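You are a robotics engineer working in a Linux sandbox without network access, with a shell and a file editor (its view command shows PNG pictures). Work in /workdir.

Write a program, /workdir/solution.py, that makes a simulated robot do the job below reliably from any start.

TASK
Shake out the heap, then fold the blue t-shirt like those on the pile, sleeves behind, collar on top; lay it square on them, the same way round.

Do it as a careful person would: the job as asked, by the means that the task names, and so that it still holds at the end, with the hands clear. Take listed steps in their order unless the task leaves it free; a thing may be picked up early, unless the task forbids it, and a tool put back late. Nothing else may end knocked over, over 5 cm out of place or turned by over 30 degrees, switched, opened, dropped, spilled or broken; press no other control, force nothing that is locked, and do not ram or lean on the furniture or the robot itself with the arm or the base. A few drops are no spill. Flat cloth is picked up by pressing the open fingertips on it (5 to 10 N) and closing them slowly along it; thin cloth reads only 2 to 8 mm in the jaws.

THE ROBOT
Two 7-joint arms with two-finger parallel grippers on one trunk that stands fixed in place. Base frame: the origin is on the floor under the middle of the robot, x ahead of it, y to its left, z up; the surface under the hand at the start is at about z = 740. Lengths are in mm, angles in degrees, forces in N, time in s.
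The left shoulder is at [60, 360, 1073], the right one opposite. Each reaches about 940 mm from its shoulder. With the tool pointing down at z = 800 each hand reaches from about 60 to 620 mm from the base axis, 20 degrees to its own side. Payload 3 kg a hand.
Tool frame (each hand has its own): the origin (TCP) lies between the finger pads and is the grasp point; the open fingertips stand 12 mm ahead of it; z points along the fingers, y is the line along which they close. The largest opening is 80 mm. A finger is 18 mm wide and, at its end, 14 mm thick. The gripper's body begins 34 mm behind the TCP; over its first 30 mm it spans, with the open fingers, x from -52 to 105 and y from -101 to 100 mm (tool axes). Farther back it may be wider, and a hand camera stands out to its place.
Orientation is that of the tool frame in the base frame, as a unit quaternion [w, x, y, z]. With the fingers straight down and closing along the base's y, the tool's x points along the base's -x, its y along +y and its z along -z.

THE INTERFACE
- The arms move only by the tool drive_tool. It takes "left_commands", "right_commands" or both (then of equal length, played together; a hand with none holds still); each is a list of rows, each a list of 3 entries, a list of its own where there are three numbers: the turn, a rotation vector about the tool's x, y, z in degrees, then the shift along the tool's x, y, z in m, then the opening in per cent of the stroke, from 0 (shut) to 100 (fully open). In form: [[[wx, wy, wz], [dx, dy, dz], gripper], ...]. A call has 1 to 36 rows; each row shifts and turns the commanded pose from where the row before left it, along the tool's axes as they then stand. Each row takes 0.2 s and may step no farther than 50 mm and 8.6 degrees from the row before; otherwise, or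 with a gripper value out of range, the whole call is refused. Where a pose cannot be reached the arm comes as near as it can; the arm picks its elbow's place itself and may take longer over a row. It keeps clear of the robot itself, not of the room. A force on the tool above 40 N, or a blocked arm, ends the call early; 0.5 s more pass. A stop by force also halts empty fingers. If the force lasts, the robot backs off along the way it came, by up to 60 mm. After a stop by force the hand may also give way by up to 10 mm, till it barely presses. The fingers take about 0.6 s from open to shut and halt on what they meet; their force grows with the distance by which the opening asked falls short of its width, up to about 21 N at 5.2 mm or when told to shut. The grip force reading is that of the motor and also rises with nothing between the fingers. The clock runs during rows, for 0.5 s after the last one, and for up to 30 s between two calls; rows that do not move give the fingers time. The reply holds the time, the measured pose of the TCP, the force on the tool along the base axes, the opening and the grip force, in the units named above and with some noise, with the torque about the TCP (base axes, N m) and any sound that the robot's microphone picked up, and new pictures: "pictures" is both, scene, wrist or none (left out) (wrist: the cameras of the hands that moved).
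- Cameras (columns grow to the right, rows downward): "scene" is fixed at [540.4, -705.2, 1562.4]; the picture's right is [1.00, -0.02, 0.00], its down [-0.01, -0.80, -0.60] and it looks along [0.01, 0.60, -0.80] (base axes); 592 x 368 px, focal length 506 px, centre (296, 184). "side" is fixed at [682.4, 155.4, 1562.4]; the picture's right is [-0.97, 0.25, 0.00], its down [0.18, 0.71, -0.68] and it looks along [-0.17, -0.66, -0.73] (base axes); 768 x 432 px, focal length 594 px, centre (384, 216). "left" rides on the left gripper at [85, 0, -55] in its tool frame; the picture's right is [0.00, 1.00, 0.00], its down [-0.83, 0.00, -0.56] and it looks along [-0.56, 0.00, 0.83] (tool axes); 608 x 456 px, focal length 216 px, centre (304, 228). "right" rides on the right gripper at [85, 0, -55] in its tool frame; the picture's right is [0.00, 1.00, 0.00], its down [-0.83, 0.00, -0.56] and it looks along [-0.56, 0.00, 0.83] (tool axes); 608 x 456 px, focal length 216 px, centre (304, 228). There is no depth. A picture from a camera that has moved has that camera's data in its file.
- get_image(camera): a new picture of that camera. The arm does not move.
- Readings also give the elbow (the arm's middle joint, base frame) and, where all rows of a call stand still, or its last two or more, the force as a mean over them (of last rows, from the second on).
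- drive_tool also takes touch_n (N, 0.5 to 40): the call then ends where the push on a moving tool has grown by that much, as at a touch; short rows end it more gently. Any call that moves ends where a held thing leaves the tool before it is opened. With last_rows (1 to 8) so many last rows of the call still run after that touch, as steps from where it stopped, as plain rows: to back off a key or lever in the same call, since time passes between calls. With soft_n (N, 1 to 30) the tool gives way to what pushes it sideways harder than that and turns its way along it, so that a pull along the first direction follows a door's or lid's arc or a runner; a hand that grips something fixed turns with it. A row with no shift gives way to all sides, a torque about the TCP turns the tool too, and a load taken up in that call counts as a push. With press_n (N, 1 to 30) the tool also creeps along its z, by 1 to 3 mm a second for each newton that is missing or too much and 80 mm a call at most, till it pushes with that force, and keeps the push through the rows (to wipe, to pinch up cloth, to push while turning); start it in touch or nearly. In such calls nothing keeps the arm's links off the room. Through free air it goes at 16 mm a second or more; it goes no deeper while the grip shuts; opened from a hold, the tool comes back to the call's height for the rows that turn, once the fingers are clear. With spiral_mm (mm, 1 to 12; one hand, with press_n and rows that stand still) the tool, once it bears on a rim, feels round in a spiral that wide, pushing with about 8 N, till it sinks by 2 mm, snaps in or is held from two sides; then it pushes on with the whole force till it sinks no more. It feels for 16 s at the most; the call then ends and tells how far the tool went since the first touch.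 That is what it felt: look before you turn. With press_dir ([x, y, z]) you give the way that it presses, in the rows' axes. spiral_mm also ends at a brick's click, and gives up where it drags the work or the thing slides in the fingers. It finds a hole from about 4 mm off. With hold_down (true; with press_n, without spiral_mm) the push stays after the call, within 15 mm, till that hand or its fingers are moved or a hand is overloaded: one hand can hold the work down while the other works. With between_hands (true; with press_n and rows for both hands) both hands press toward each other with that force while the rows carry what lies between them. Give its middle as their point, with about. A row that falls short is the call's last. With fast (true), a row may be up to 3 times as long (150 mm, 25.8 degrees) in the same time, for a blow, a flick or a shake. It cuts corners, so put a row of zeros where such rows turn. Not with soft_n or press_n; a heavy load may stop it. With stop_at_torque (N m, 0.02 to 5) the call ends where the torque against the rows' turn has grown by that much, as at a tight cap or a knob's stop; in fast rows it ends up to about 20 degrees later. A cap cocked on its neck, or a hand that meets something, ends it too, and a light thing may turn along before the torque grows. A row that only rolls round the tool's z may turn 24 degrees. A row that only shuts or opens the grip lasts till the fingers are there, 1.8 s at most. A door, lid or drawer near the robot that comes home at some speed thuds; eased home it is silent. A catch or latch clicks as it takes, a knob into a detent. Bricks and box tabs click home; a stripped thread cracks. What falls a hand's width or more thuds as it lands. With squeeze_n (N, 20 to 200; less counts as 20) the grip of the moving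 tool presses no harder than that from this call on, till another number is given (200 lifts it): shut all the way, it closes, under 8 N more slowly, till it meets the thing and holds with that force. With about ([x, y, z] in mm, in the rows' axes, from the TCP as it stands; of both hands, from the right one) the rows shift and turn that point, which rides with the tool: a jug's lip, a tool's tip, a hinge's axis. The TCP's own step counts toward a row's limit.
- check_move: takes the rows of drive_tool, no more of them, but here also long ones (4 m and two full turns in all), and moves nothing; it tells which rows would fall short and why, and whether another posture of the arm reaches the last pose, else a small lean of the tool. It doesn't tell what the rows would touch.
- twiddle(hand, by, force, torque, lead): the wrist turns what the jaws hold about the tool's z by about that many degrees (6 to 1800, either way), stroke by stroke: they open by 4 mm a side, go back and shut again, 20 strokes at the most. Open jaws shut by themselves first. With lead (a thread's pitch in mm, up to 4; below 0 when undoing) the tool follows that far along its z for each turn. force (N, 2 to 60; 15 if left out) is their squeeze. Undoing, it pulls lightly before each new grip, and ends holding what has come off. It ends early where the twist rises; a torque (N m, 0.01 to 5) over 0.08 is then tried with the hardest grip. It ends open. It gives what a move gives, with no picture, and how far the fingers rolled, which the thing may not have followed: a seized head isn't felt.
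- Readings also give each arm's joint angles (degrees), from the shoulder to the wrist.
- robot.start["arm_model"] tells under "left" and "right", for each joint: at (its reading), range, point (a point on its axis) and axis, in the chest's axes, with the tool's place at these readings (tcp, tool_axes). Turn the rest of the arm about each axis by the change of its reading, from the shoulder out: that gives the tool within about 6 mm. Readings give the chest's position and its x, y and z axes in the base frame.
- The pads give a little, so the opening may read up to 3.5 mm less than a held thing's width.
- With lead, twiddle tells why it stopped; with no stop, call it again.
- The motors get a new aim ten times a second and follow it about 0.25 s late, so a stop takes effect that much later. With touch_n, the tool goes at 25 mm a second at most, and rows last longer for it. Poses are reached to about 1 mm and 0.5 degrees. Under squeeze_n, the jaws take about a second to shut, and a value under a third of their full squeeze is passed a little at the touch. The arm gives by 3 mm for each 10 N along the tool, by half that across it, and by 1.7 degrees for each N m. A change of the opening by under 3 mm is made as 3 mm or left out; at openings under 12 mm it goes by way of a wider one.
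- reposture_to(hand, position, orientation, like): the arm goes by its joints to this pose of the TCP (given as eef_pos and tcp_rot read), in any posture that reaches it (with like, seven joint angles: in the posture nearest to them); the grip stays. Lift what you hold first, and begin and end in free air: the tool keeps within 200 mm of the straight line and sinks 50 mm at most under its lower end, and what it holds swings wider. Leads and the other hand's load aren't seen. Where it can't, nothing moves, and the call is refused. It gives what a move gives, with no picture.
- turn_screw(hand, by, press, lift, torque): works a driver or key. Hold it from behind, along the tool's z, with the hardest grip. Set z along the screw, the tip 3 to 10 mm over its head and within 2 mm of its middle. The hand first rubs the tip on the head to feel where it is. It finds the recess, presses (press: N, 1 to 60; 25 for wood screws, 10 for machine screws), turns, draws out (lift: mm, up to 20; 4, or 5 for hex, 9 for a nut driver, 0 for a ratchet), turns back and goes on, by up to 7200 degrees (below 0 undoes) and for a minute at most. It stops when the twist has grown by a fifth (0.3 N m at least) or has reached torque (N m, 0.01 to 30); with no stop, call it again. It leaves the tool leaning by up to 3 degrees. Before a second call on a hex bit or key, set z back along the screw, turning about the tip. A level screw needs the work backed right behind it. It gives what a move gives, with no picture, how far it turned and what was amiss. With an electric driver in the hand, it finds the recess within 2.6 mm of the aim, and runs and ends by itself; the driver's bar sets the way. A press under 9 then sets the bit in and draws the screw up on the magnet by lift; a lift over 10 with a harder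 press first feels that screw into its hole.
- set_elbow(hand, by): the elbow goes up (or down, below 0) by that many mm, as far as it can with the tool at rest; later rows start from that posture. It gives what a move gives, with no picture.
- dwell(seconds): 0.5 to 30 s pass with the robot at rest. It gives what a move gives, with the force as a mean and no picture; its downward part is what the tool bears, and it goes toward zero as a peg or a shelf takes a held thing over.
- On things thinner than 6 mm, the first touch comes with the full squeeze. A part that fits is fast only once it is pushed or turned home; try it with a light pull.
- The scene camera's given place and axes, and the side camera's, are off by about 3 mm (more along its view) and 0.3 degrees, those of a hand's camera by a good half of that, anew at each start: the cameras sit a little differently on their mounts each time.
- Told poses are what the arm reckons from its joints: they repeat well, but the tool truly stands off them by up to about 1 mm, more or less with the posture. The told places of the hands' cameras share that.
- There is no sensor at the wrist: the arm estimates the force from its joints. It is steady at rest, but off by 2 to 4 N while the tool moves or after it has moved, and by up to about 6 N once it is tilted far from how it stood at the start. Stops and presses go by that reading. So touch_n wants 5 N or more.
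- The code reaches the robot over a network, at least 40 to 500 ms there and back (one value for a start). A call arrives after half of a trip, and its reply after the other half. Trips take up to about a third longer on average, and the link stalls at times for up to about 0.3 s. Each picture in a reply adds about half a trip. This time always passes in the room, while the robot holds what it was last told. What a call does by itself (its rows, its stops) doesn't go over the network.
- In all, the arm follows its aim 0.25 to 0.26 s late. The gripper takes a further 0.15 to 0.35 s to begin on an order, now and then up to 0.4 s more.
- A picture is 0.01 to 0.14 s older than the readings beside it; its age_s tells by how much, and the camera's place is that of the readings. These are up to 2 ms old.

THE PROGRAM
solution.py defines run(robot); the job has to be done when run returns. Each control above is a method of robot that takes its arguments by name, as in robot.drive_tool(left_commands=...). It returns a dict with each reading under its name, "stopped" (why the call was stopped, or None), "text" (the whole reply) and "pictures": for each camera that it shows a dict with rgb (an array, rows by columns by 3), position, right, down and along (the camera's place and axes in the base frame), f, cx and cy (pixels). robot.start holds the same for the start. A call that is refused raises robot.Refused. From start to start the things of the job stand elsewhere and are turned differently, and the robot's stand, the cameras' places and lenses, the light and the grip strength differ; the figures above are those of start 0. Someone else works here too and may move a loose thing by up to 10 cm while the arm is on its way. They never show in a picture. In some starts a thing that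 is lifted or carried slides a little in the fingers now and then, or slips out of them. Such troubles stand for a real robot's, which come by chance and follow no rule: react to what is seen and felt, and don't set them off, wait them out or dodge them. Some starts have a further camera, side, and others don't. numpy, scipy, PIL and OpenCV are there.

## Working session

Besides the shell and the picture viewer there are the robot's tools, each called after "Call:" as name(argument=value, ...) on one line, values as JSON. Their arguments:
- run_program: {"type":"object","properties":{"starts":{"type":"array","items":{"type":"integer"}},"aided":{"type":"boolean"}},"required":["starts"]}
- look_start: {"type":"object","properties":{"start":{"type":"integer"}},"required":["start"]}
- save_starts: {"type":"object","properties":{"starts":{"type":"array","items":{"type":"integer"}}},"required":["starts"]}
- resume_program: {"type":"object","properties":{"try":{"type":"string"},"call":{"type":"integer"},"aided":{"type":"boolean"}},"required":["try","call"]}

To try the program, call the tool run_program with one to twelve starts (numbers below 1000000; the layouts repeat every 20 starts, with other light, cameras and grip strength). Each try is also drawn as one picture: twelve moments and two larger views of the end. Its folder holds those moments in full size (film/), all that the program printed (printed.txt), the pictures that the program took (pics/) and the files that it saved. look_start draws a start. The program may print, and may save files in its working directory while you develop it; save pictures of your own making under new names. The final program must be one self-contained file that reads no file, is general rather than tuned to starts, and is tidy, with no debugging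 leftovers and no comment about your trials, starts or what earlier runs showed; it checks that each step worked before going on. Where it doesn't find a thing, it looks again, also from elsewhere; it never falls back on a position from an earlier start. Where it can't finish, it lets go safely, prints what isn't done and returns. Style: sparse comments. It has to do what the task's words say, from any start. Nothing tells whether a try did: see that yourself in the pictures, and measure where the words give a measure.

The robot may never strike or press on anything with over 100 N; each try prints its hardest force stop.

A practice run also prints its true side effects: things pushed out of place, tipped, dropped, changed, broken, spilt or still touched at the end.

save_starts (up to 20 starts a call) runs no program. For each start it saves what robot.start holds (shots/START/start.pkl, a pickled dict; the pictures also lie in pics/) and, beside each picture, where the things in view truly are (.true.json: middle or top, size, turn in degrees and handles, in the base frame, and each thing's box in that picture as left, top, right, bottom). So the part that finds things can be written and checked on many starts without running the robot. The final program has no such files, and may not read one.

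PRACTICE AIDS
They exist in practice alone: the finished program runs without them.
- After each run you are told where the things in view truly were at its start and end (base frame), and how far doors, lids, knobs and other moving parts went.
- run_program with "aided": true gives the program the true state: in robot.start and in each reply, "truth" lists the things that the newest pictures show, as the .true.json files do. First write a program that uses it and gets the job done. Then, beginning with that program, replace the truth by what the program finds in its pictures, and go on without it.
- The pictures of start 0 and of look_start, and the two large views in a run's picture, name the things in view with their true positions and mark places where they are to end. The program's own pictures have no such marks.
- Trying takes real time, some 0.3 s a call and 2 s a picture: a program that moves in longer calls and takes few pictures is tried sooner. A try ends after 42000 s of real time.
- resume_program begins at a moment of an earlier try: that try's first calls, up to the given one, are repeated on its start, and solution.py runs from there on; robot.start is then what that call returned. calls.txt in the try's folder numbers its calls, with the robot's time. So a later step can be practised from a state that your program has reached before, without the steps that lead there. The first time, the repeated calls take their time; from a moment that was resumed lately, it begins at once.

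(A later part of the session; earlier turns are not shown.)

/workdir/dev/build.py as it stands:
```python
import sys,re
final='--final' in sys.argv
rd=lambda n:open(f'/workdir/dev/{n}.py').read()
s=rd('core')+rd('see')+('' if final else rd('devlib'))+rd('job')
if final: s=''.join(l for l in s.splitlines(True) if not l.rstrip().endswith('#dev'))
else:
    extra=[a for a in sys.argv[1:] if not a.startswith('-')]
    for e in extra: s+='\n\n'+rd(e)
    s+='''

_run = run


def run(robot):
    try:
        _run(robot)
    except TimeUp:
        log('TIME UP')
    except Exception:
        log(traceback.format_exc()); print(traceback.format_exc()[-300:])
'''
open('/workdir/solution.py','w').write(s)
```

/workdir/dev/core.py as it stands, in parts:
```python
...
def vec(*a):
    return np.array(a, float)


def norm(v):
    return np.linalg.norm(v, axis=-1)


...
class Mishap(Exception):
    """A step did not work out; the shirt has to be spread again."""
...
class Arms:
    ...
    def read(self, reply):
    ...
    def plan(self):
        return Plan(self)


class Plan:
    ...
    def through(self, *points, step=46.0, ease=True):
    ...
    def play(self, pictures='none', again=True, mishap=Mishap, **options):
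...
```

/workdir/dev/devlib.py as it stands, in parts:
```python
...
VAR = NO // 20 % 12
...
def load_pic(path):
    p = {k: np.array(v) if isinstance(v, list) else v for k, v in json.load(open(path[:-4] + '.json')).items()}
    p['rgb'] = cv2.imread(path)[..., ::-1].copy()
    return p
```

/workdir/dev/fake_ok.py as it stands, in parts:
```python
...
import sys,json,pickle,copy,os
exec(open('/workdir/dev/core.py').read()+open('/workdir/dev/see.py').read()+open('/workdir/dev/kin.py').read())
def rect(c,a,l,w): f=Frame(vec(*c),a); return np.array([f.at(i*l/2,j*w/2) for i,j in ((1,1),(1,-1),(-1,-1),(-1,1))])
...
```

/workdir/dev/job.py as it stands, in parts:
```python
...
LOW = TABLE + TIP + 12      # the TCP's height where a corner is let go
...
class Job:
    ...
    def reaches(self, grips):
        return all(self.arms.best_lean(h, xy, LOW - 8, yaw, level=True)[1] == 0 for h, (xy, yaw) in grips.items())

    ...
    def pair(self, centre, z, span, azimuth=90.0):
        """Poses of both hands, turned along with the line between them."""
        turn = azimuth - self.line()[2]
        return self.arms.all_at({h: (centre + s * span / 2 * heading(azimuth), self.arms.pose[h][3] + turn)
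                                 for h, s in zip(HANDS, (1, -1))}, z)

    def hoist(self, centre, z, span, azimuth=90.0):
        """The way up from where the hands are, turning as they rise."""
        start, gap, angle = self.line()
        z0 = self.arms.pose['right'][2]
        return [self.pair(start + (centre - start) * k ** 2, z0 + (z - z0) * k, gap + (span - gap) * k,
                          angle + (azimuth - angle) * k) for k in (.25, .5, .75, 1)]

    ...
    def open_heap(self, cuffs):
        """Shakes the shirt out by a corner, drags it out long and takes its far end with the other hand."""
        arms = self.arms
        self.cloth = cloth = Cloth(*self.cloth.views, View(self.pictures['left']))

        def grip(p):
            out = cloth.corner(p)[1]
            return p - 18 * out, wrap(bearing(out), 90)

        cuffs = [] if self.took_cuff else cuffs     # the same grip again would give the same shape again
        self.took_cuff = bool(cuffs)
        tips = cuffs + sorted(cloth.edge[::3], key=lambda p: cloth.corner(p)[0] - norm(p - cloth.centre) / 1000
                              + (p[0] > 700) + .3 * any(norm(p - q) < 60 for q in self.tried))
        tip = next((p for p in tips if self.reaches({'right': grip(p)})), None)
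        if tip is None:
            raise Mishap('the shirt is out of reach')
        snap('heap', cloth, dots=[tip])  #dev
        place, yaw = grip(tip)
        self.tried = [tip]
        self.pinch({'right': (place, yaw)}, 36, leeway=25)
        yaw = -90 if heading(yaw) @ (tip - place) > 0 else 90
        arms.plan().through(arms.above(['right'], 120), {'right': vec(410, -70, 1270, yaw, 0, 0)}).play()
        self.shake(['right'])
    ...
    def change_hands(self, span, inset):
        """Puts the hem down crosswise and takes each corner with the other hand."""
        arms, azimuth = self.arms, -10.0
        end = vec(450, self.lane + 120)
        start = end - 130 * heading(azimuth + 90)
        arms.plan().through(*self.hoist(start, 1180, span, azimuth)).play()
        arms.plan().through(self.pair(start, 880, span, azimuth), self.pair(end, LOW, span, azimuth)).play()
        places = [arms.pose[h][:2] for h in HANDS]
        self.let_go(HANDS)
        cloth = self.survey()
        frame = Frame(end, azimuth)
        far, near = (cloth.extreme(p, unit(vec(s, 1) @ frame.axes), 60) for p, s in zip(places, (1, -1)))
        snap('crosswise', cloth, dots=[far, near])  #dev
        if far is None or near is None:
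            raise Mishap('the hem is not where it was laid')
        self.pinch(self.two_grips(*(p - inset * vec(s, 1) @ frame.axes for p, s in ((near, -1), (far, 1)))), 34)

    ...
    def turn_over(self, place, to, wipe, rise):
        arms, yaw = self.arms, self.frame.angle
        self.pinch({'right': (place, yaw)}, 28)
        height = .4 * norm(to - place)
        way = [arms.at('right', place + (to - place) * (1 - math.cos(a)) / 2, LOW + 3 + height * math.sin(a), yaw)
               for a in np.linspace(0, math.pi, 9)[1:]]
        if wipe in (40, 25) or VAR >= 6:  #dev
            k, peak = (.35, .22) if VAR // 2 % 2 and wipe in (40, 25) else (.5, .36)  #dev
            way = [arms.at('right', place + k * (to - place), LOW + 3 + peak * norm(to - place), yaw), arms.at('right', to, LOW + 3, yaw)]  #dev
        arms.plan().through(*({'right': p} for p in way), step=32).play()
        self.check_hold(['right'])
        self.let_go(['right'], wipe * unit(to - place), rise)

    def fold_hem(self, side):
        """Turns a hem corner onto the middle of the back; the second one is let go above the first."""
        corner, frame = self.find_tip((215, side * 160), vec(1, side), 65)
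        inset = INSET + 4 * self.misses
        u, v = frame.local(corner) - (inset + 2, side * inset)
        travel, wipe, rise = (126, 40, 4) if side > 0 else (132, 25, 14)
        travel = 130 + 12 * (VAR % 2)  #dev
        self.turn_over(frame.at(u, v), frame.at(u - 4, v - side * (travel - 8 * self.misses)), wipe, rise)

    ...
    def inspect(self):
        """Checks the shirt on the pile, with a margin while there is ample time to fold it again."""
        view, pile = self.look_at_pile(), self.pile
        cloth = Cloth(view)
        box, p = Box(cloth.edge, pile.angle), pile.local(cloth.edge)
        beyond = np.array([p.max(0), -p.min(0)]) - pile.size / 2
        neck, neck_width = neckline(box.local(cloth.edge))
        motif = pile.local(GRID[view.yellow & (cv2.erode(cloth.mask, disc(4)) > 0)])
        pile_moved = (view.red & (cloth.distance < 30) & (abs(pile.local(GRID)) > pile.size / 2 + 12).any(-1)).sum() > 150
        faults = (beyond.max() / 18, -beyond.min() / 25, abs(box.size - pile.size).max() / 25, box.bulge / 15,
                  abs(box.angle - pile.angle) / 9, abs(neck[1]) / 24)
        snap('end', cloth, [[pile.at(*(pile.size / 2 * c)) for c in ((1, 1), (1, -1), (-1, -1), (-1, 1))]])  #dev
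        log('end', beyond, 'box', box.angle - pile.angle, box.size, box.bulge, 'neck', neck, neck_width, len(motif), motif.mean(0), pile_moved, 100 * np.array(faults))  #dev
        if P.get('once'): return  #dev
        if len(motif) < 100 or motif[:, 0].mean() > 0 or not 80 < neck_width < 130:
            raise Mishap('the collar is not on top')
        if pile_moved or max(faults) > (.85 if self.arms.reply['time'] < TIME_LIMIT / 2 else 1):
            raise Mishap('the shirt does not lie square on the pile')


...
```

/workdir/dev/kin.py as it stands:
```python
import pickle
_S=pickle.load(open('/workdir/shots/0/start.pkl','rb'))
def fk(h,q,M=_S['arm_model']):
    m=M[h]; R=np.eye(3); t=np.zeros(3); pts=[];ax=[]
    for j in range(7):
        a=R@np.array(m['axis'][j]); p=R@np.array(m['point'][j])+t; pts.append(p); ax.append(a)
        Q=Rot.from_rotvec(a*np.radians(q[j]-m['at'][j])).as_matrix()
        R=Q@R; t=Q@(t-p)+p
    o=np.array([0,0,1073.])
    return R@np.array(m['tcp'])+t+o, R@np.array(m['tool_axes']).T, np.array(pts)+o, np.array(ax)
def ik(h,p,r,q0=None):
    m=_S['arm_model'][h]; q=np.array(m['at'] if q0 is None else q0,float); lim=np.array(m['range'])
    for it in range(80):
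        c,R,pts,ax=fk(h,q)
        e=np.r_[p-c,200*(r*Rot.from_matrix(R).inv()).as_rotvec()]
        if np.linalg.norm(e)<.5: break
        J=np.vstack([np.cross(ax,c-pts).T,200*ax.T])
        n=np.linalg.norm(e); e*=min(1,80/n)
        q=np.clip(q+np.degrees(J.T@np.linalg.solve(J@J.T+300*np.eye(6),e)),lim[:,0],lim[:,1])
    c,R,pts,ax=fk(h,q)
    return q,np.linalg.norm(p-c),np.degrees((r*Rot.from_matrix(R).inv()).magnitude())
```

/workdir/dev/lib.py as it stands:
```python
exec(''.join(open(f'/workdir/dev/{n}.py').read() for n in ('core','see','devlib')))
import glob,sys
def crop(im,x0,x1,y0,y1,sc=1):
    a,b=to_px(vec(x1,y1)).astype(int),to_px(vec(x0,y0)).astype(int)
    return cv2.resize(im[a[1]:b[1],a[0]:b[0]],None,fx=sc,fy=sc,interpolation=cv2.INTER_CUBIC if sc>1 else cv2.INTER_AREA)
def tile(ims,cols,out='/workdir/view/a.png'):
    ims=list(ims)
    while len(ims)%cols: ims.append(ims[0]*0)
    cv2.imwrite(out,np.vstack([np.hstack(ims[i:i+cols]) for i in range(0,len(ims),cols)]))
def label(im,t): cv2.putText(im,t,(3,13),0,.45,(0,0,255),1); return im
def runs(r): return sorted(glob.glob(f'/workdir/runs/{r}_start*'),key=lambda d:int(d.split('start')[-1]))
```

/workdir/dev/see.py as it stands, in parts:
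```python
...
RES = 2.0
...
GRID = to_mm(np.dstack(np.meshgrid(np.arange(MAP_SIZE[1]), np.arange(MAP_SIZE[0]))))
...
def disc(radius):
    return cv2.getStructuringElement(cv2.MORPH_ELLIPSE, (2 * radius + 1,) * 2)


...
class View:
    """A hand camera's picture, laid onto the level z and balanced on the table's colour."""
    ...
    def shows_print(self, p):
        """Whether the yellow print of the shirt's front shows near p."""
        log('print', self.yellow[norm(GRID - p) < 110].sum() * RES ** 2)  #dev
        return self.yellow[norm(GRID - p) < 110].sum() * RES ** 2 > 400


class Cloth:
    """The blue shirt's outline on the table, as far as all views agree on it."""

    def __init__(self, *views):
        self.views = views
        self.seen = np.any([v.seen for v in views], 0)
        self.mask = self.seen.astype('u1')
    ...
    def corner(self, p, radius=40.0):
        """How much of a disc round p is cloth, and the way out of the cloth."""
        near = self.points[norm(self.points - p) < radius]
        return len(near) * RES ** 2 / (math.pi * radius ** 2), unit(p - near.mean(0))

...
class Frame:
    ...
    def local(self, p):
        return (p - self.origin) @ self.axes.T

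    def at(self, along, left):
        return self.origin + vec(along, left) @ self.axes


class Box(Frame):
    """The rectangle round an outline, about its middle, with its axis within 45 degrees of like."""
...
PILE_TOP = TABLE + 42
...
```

```bash
cd /workdir && cat > dev/t_crease2.py <<'E'
exec(open('/workdir/dev/lib.py').read())
os.chdir('/tmp')
ims=[]
def creases(view, region):
    w=(region&(cv2.dilate(view.yellow.astype('u1'),disc(6))==0)).astype('f4')
    wide,fine=(cv2.GaussianBlur(view.light*w,(0,0),s)/(cv2.GaussianBlur(w,(0,0),s)+1e-6) for s in (5,1.2))
    return (wide-fine)*(cv2.erode(w,disc(2))>0)
for d in [d for r in sys.argv[1:] for d in runs(r)]:
    last=None
    for f in sorted(glob.glob(d+'/pics/*left.png')):
        p=load_pic(f)
        if abs(p['position'][2]-1135)>6: continue
        view=View(p,PILE_TOP+10)
        try: cloth=Cloth(view); box=Box(cloth.edge,0)
        except Exception: continue
        if cloth.centre[1]<20 or (last is not None and norm(last-cloth.centre)<1.5): continue
        last=cloth.centre
        dark=creases(view,(cloth.distance<-6)&(box.local(GRID)[...,0]<box.size[0]/2-70))
        print(d.split('/')[-1],os.path.basename(f),[int((dark>t).sum()*4) for t in (.04,.06,.08,.12)])
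        im=np.clip(view.rgb*(230/np.percentile(view.rgb[view.seen],80)),0,255).astype('u1')[...,::-1].copy(); im2=im.copy(); im2[dark>.06]=(0,0,255)
        o=box.origin.round(-1); ims.append(np.vstack([label(crop(i,o[0]-135,o[0]+135,o[1]-120,o[1]+120,1.25),d.split('start')[-1]) for i in (im,im2)]))
tile(ims,12)
E
python3 dev/t_crease2.py 016 019
```

```text
016_start20481 327_left.png [1924, 764, 152, 0]
016_start31742 132_left.png [2900, 1448, 500, 8]
016_start31742 266_left.png [2312, 1172, 508, 108]
016_start31742 276_left.png [2608, 1432, 620, 56]
016_start31742 487_left.png [2384, 1248, 448, 40]
016_start45307 159_left.png [2764, 1224, 536, 232]
016_start58910 230_left.png [2236, 1180, 408, 0]
016_start67232 120_left.png [1816, 668, 112, 0]
016_start71554 114_left.png [3032, 2040, 1216, 384]
016_start88676 114_left.png [2228, 624, 44, 0]
016_start93018 118_left.png [2536, 1212, 444, 8]
016_start104360 138_left.png [2984, 1432, 500, 0]
016_start104360 368_left.png [2868, 1564, 908, 88]
016_start215786 112_left.png [1756, 896, 268, 4]
016_start326471 157_left.png [2396, 960, 156, 16]
016_start437997 153_left.png [1996, 1104, 528, 72]
019_start2443 125_left.png [2716, 1336, 480, 44]
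019_start2468 149_left.png [3052, 1668, 924, 44]
019_start2482 127_left.png [2084, 1000, 292, 0]
019_start2514 113_left.png [1480, 548, 108, 0]
019_start2552 125_left.png [2220, 740, 176, 0]
019_start2576 112_left.png [2808, 1516, 684, 44]
019_start2598 124_left.png [1664, 784, 132, 0]
019_start2630 126_left.png [1908, 748, 136, 0]
```

View /workdir/view/a.png

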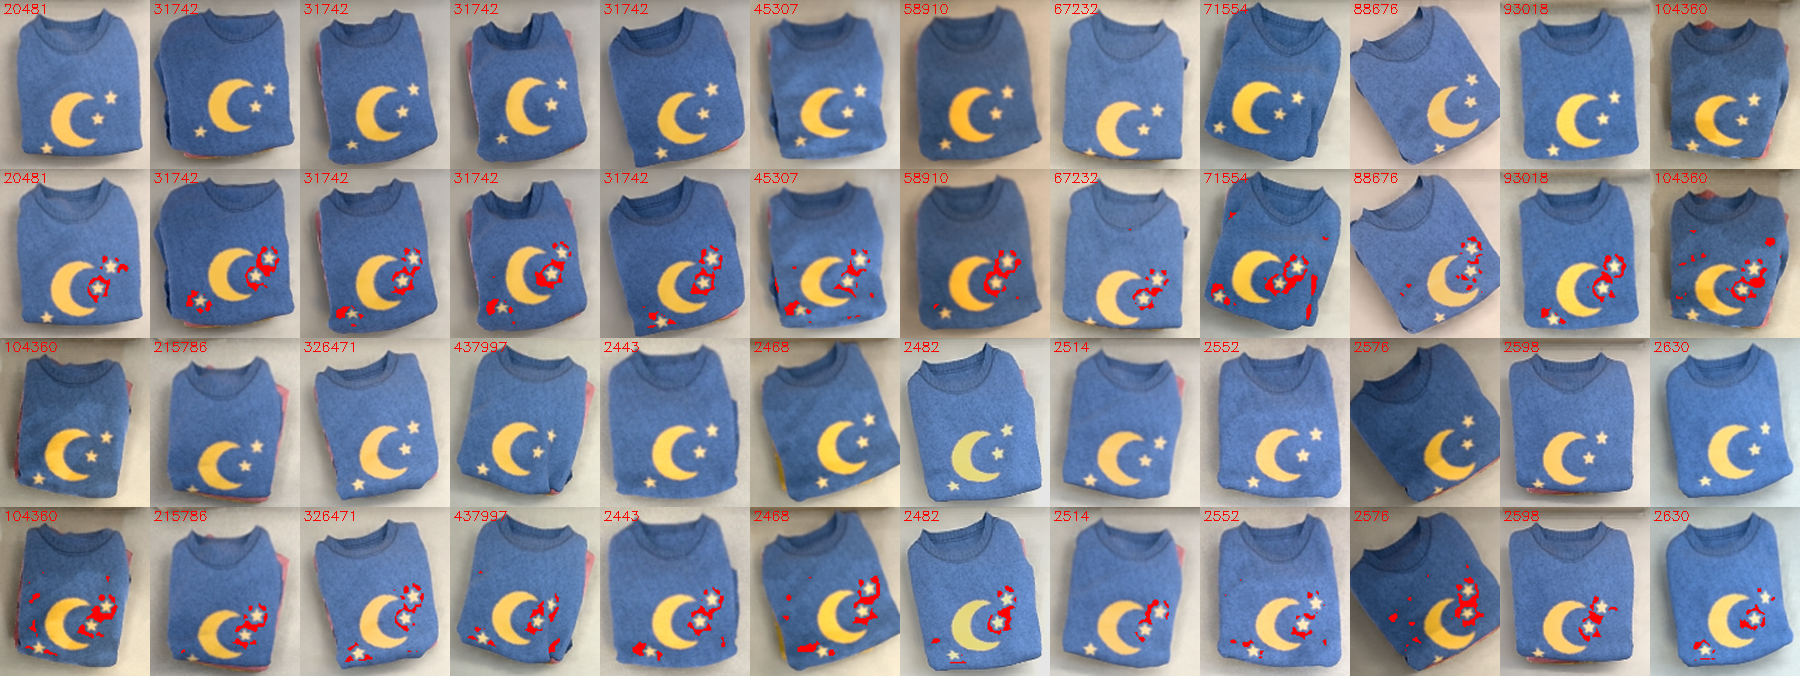

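```bash
cd /workdir && python3 - <<'E'
s=open('dev/t_crease2.py').read()
s=s.replace("w=(region&(cv2.dilate(view.yellow.astype('u1'),disc(6))==0)).astype('f4')","w=(region&(cv2.erode(view.blue.astype('u1'),disc(4))>0)).astype('f4')")
s=s.replace("(wide-fine)*(cv2.erode(w,disc(2))>0)","(wide-fine)*w")
open('dev/t_crease2.py','w').write(s)
E
python3 dev/t_crease2.py 016 019
```

```text
016_start20481 327_left.png [364, 20, 0, 0]
016_start31742 132_left.png [440, 52, 4, 0]
016_start31742 266_left.png [460, 200, 64, 0]
016_start31742 276_left.png [540, 116, 0, 0]
016_start31742 487_left.png [316, 12, 0, 0]
016_start45307 159_left.png [1572, 532, 264, 132]
016_start58910 230_left.png [372, 64, 28, 0]
016_start67232 120_left.png [388, 68, 8, 0]
016_start71554 114_left.png [1388, 788, 456, 172]
016_start88676 114_left.png [600, 48, 0, 0]
016_start93018 118_left.png [324, 4, 0, 0]
016_start104360 138_left.png [1684, 548, 128, 20]
016_start104360 368_left.png [1500, 468, 144, 8]
016_start215786 112_left.png [356, 104, 36, 8]
016_start326471 157_left.png [240, 68, 4, 0]
016_start437997 153_left.png [656, 264, 120, 40]
019_start2443 125_left.png [444, 148, 20, 0]
019_start2468 149_left.png [1168, 344, 100, 0]
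019_start2482 127_left.png [588, 120, 24, 0]
019_start2514 113_left.png [120, 8, 0, 0]
019_start2552 125_left.png [868, 176, 28, 0]
019_start2576 112_left.png [1356, 468, 132, 4]
019_start2598 124_left.png [240, 28, 16, 0]
019_start2630 126_left.png [156, 4, 0, 0]
```

View /workdir/view/a.png

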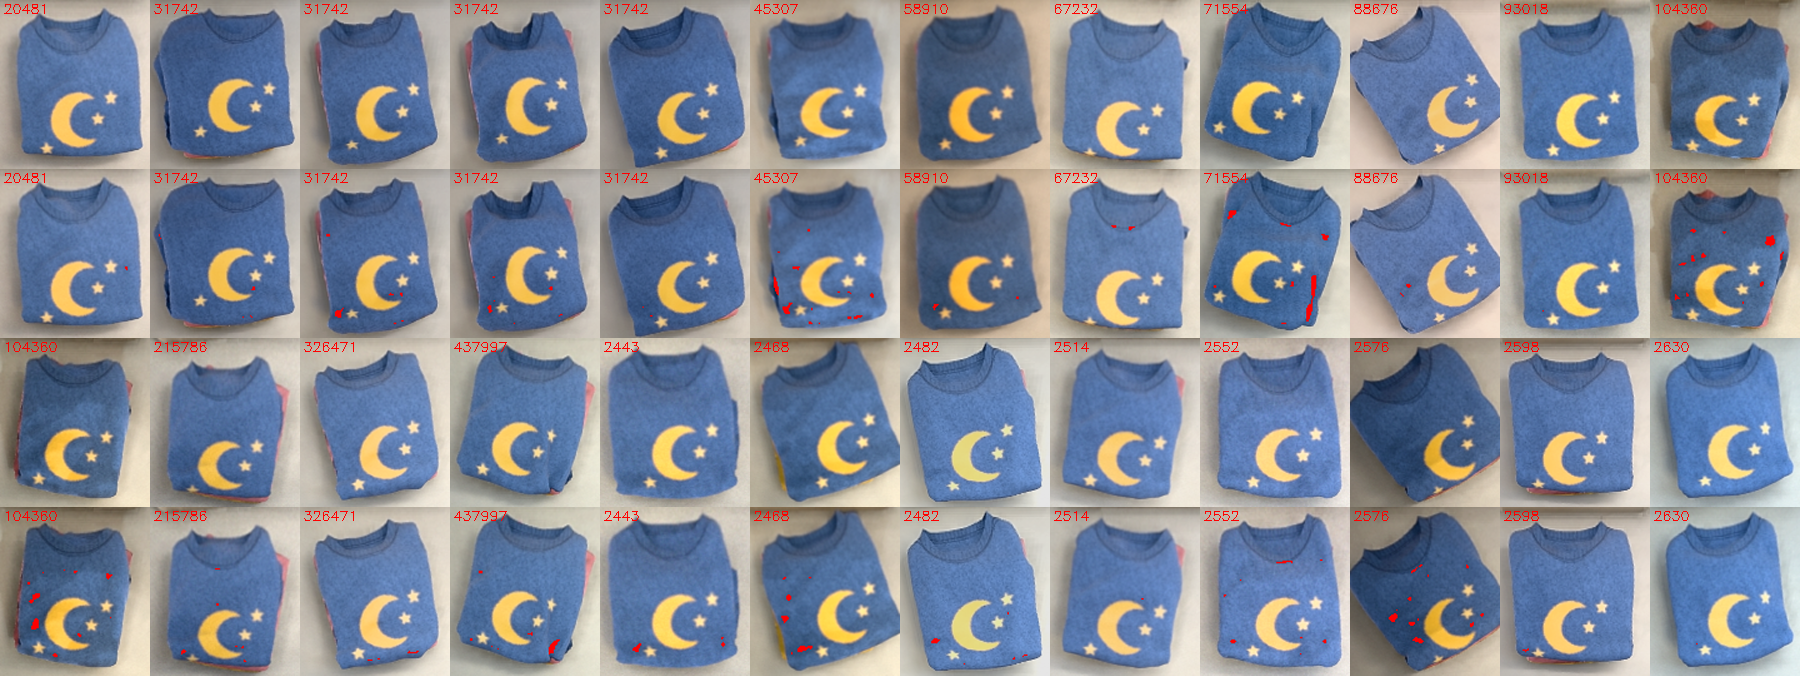

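```bash
cd /workdir && grep -v truth runs/019_start2404/log.txt | grep -E '^  #(19|22|31|36|39) ' | cut -c1-200; cat > /tmp/t.py <<'E'
exec(open('/workdir/dev/t_crease.py').read().split('def strip_of')[0])
os.chdir('/tmp')
ims=[]
for r in ('015','019'):
  for d in runs(r):
    fs=sorted(glob.glob(d+'/m*.png'))
    for i,f in enumerate(fs):
        if 'heap' in f and i>2:
            nxt=[g for g in fs[i+1:] if 'layout' in g or 'flat' in g][:1]
            ims.append(np.vstack([label(crop(cv2.imread(g),330,760,-640,0,.62),d.split('start')[-1]+' '+os.path.basename(g)[1:3]) for g in [f]+(nxt or [f])]))
tile(ims,9)
E
python3 /tmp/t.py
```

```text
  #19 [55.3 real 914] n=16 l [648, -74, 762, -73, 0, 0] err [-2, -2, -2] gap 3.6 j3 7 F [-1, 3, -2] | r [650, -470, 764, 83, 0, 0] err [0, 1, 0] gap 4.8 j3 10 F [-2, 0, 1]  
  #22 [67.3 real 988] n=13 r [596, -80, 855, -57, 0, 0] err [0, 1, 1] gap 35.9 j3 40 F [-2, 0, -1]  
  #31 [93.3 real 1395] n=5 l [413, -256, 759, -83, 0, 0] err [-1, 0, 0] gap 34.9 j3 12 F [-2, 1, -2]  
  #36 [108.1 real 1666] n=16 l [651, -73, 765, -88, 0, 0] err [1, -1, 1] gap 3.4 j3 7 F [-2, 2, -2] | r [649, -517, 764, 85, 0, 0] err [-1, 0, 0] gap 3.6 j3 12 F [-2, -1, -1]  
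  #39 [120.2 real 1737] n=13 r [653, -336, 854, -66, 0, 0] err [0, 1, 0] gap 36.4 j3 35 F [-1, -1, -2]  
```

View /workdir/view/a.png

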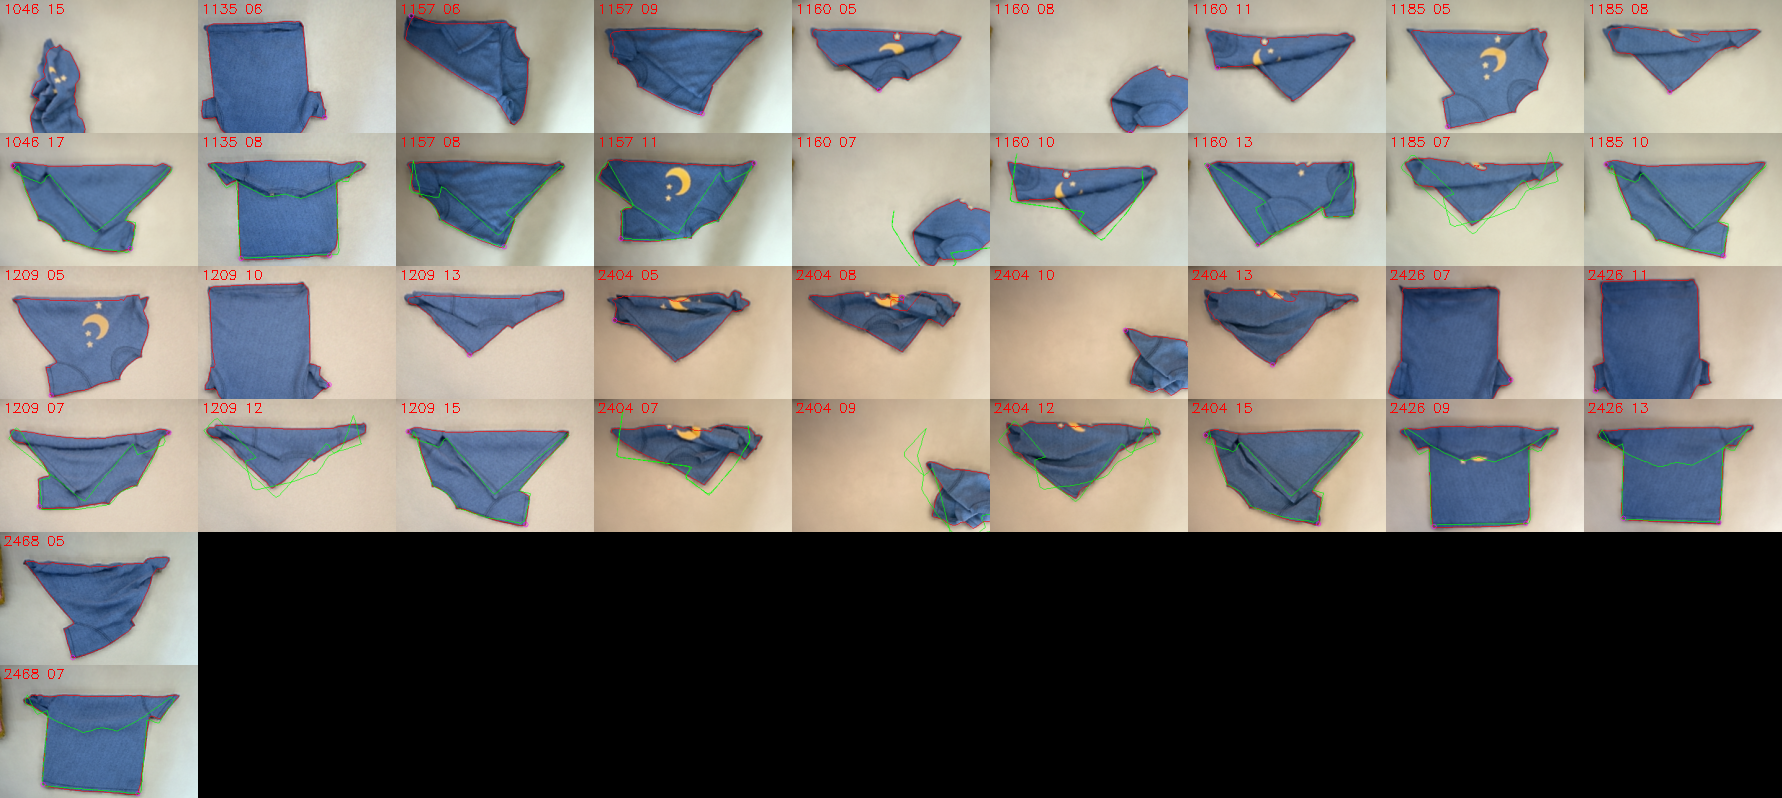

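```bash
cd /workdir && cp dev/job.py dev/job_019.py && python3 - <<'E'
s=open('dev/job.py').read()
def rep(a,b):
    global s
    assert s.count(a)==1,a
    s=s.replace(a,b)
rep('''        height = .4 * norm(to - place)
        way = [arms.at('right', place + (to - place) * (1 - math.cos(a)) / 2, LOW + 3 + height * math.sin(a), yaw)
               for a in np.linspace(0, math.pi, 9)[1:]]
        if wipe in (40, 25) or VAR >= 6:  #dev
            k, peak = (.35, .22) if VAR // 2 % 2 and wipe in (40, 25) else (.5, .36)  #dev
            way = [arms.at('right', place + k * (to - place), LOW + 3 + peak * norm(to - place), yaw), arms.at('right', to, LOW + 3, yaw)]  #dev
        arms.plan().through(*({'right': p} for p in way), step=32).play()
''','''        way = (((place + to) / 2, .36 * norm(to - place)), (to, 0))
        arms.plan().through(*({'right': arms.at('right', p, LOW + 3 + z, yaw)} for p, z in way), step=32).play()
''')
rep('''        travel, wipe, rise = (126, 40, 4) if side > 0 else (132, 25, 14)
        travel = 130 + 12 * (VAR % 2)  #dev
''','''        travel, wipe, rise = (130, 40, 4) if side > 0 else (124, 25, 14)
''')
rep('''        arms.plan().through(*self.hoist(start, 1180, span, azimuth)).play()
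''','''        back = self.pair(vec(380, self.lane), 1150, span)       # keeps the sleeve off the pile
        arms.plan().through(back, *(self.pair(start, 1180, span, a) for a in (55, 20, azimuth))).play()
''')
rep('''        cuffs = [] if self.took_cuff else cuffs     # the same grip again would give the same shape again
        self.took_cuff = bool(cuffs)
        tips = cuffs + sorted(cloth.edge[::3], key=lambda p: cloth.corner(p)[0] - norm(p - cloth.centre) / 1000
                              + (p[0] > 700) + .3 * any(norm(p - q) < 60 for q in self.tried))
        tip = next((p for p in tips if self.reaches({'right': grip(p)})), None)
''','''        def drawback(p):
            """Sharp, outlying corners come first; what hung lowest was laid down nearest to the robot."""
            return (cloth.corner(p)[0] + (self.shaken * p[0] - norm(p - cloth.centre)) / 1000
                    + (p[0] > 700) + .3 * any(norm(p - q) < 80 for q in self.tried))

        cuffs = [] if self.took_cuff else cuffs     # the same grip again would give the same shape again
        self.took_cuff = bool(cuffs)
        tip = next((p for p in cuffs + sorted(cloth.edge[::3], key=drawback) if self.reaches({'right': grip(p)})), None)
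''')
rep('''                  abs(box.angle - pile.angle) / 9, abs(neck[1]) / 24)
''','''                  abs(box.angle - pile.angle) / 9, abs(neck[1]) / 24, view.creases(chest) / 130)
''')
rep('''        pile_moved = (view.red''','''        chest = (cloth.distance < -6) & (box.local(GRID)[..., 0] < box.size[0] / 2 - 75)
        pile_moved = (view.red''')
rep("raise Mishap('the shirt does not lie square on the pile')","raise Mishap('the shirt does not lie smooth and square on the pile')")
open('dev/job.py','w').write(s)
s=open('dev/see.py').read()
rep('''        return self.yellow[norm(GRID - p) < 110].sum() * RES ** 2 > 400
''','''        return self.yellow[norm(GRID - p) < 110].sum() * RES ** 2 > 400

    def creases(self, region):
        """The area of the dark lines on the blue cloth in that region."""
        plain = (region & cv2.erode(self.blue.astype('u1'), disc(4))).astype('f4')
        wide, fine = (cv2.GaussianBlur(self.light * plain, (0, 0), s) / (cv2.GaussianBlur(plain, (0, 0), s) + 1e-6) for s in (5, 1.2))
        dark = (wide - fine)[plain > 0]
        return (dark > max(.1, 6 * np.median(abs(dark)))).sum() * RES ** 2 if len(dark) else 0.0
''')
open('dev/see.py','w').write(s)
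s=open('dev/t_crease2.py').read()
s=s.replace("[int((dark>t).sum()*4) for t in (.04,.06,.08,.12)])","view.creases((cloth.distance<-6)&(box.local(GRID)[...,0]<box.size[0]/2-75)),round(6*float(np.median(abs(dark[dark!=0]))),3))")
open('dev/t_crease2.py','w').write(s)
E
python3 dev/t_crease2.py 016 019 | awk '{printf "%s:%s/%s  ", substr($1,10), $3, $4}'; echo; cat dev/fake_ok.py | head -60
```

```text
20481:0.0/0.069  31742:0.0/0.083  31742:24.0/0.076  31742:0.0/0.084  31742:0.0/0.069  45307:132.0/0.119  58910:12.0/0.077  67232:0.0/0.068  71554:252.0/0.107  88676:0.0/0.081  93018:0.0/0.07  104360:16.0/0.134  104360:0.0/0.143  215786:16.0/0.068  326471:0.0/0.068  437997:68.0/0.081  2443:0.0/0.075  2468:16.0/0.102  2482:0.0/0.07  2514:0.0/0.068  2552:0.0/0.081  2576:12.0/0.102  2598:0.0/0.07  2630:0.0/0.069  
"""A stand-in robot with no physics: renders scripted shirt outlines; catches crashes, refused rows and poses out of reach."""
import sys,json,pickle,copy,os
exec(open('/workdir/dev/core.py').read()+open('/workdir/dev/see.py').read()+open('/workdir/dev/kin.py').read())
def rect(c,a,l,w): f=Frame(vec(*c),a); return np.array([f.at(i*l/2,j*w/2) for i,j in ((1,1),(1,-1),(-1,-1),(-1,1))])
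def shirt(c,a,cut=999): p=SHAPE.copy(); p[:,1]=np.minimum(p[:,1],cut); return turned(p,np.radians(a-90))+c
class Fake:
    class Refused(Exception): pass
    def __init__(s,i):
        s.start=pickle.load(open(f'/workdir/shots/{i}/start.pkl','rb')); s.st=copy.deepcopy(s.start); s.q={h:s.start[h+'_joint angles'] for h in HANDS}
        t=[x for x in json.load(open(f'/workdir/shots/{i}/pics/000_left.true.json'))['things'] if 'pink' in x['name']][0]
        s.pile=(t['centre'][:2],t['yaw']+90); s.n=0; s.grip={h:100 for h in HANDS}; s.clock=0
    def scene(s):
        import __main__
        y=J and J[0].lane or -230
        flat=shirt((490,y),180)
        st=[(rect((650,-250),30,180,160),0),(np.array([(450,-690),(520,-400),(450,-215),(380,-400)]),0),(shirt((590,y-65),0,100),0),(flat,1),
            (rect((450,y+120-86),80,200,320),0),(flat,0),(flat,0),(flat,0),(flat,0),(rect((490,y),0,420,180),0),(rect((470,y),0,220,190),0),(np.array([Frame(vec(*s.pile[0]),s.pile[1]).at(*q) for q in ((-112,92),(92,92),(112,52),(100,0),(112,-52),(92,-92),(-112,-92))]),2)]
        if s.n==2 and s.grip['left']==0: s.n=3
        if s.n==4 and s.grip['left']==0: return st[5]
        return st[min(s.n,len(st)-1)]
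    def picture(s,h):
        p=np.array(s.st[h+'_eef_pos']); q=s.st[h+'_tcp_rot']; r=Rot.from_quat(q[1:]+q[:1])
        c=dict(position=p+r.apply([85,0,-55]),right=r.apply([0,1,0]),down=r.apply([-.829,0,-.559]),along=r.apply([-.559,0,.829]),f=216,cx=304,cy=228)
        u,v=np.meshgrid(np.arange(608)+.5,np.arange(456)+.5)
        d=c['along']+((u-304)/216)[...,None]*c['right']+((v-228)/216)[...,None]*c['down']
        im=np.full((456,608,3),190,'u1')
        def draw(poly,z,col):
            g=c['position']+d*((z-c['position'][2])/np.minimum(d[...,2],-.01))[...,None]
            m=cv2.fillPoly(np.zeros(MAP_SIZE,'u1'),[to_px(poly).round().astype('i4')],1)
            im[sample(m,np.clip(to_px(g[...,:2]),-5,2000))>0]=col
        draw(rect(*s.pile,215,175),778,(220,120,130)); draw(rect(Frame(vec(*s.pile[0]),s.pile[1]).at(70,0),s.pile[1],14,110),778,(170,90,100))
        poly,motif=s.scene(); draw(poly,744 if s.n<11 else 792,(60,90,150))
        if motif: draw(rect(poly.mean(0)-(50*(motif-1),0),0,40,40),744,(240,190,60))
        c['rgb']=im; return c
    def reposture_to(s,**k): return copy.deepcopy(s.st)
    def dwell(s,seconds): return copy.deepcopy(s.st)
    def drive_tool(s,pictures='none',fast=False,**kw):
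        opened=False
        for h in HANDS:
            rows=kw.get(h+'_commands')
            if not rows: continue
            assert len(rows)<=36; json.dumps(rows)
            p=np.array(s.st[h+'_eef_pos']); q=s.st[h+'_tcp_rot']; r=Rot.from_quat(q[1:]+q[:1]); bad=[]
            for w,d,g in rows:
                k=3 if fast else 1
                assert np.linalg.norm(d)<=.05*k and np.linalg.norm(w)<=8.6*k and 0<=g<=100,(w,d,g)
                p=p+r.apply(d)*1000; r=r*Rot.from_rotvec(w,degrees=True)
                s.q[h],e,a=ik(h,p,r,s.q[h])
                if e>3 or a>2: s.q[h],e,a=ik(h,p,r)
                if e>3 or a>2: bad.append((round(e),round(a),p.round().tolist(),s.q[h].round().tolist()))
                if g>0 and s.grip[h]==0: opened=True
                s.grip[h]=g
            if bad: print('   UNREACHED',s.n,h,len(bad),max(bad))
            x=r.as_quat().tolist(); s.st[h+'_eef_pos']=p.tolist(); s.st[h+'_tcp_rot']=x[3:]+x[:3]; s.st[h+'_finger_gap']=max(6,g*.8)
        if opened or s.n==0 and s.st['right_eef_pos'][1]<-650: s.n+=1
        s.clock+=len(rows or kw['left_commands'])*.2+.7; s.st['time']=s.clock
        s.st['pictures']={h:s.picture(h) for h in HANDS if h+'_commands' in kw} if pictures!='none' else {}
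        return copy.deepcopy(s.st)
J=[]
if __name__=='__main__':
```

```bash
cd /workdir && sed -i 's#view.creases(chest) / 130#view.creases(chest) / 75#' dev/job.py && python3 dev/build.py --final && for i in 3 8 16 12; do (timeout 500 python3 dev/fake_ok.py $i > /tmp/f$i.txt 2>&1 &) ; done; timeout 500 python3 dev/fake.py 3 2>&1 | tail -3; sleep 20; tail -n 8 /tmp/f3.txt /tmp/f8.txt /tmp/f16.txt /tmp/f12.txt; python3 -m pyflakes solution.py 2>/dev/null; grep -n -E 'log\(|snap\(|#dev|VAR' solution.py; wc -l solution.py
```

```text
Not done: the shirt is not folded neatly on the pile (the pile is not in view).
time 2006.100000000007 state 61
==> /tmp/f3.txt <==
time 237.69999999999987 state 11

==> /tmp/f8.txt <==
time 237.69999999999985 state 11

==> /tmp/f16.txt <==
time 237.89999999999986 state 11

==> /tmp/f12.txt <==
time 237.69999999999985 state 11
290:        tone = np.log(cv2.GaussianBlur(self.rgb.astype('f4'), (0, 0), .6) + 4)
937 solution.py
```

```bash
cd /workdir && cp solution.py dev/final_020.py
```

```text
(no output)
```

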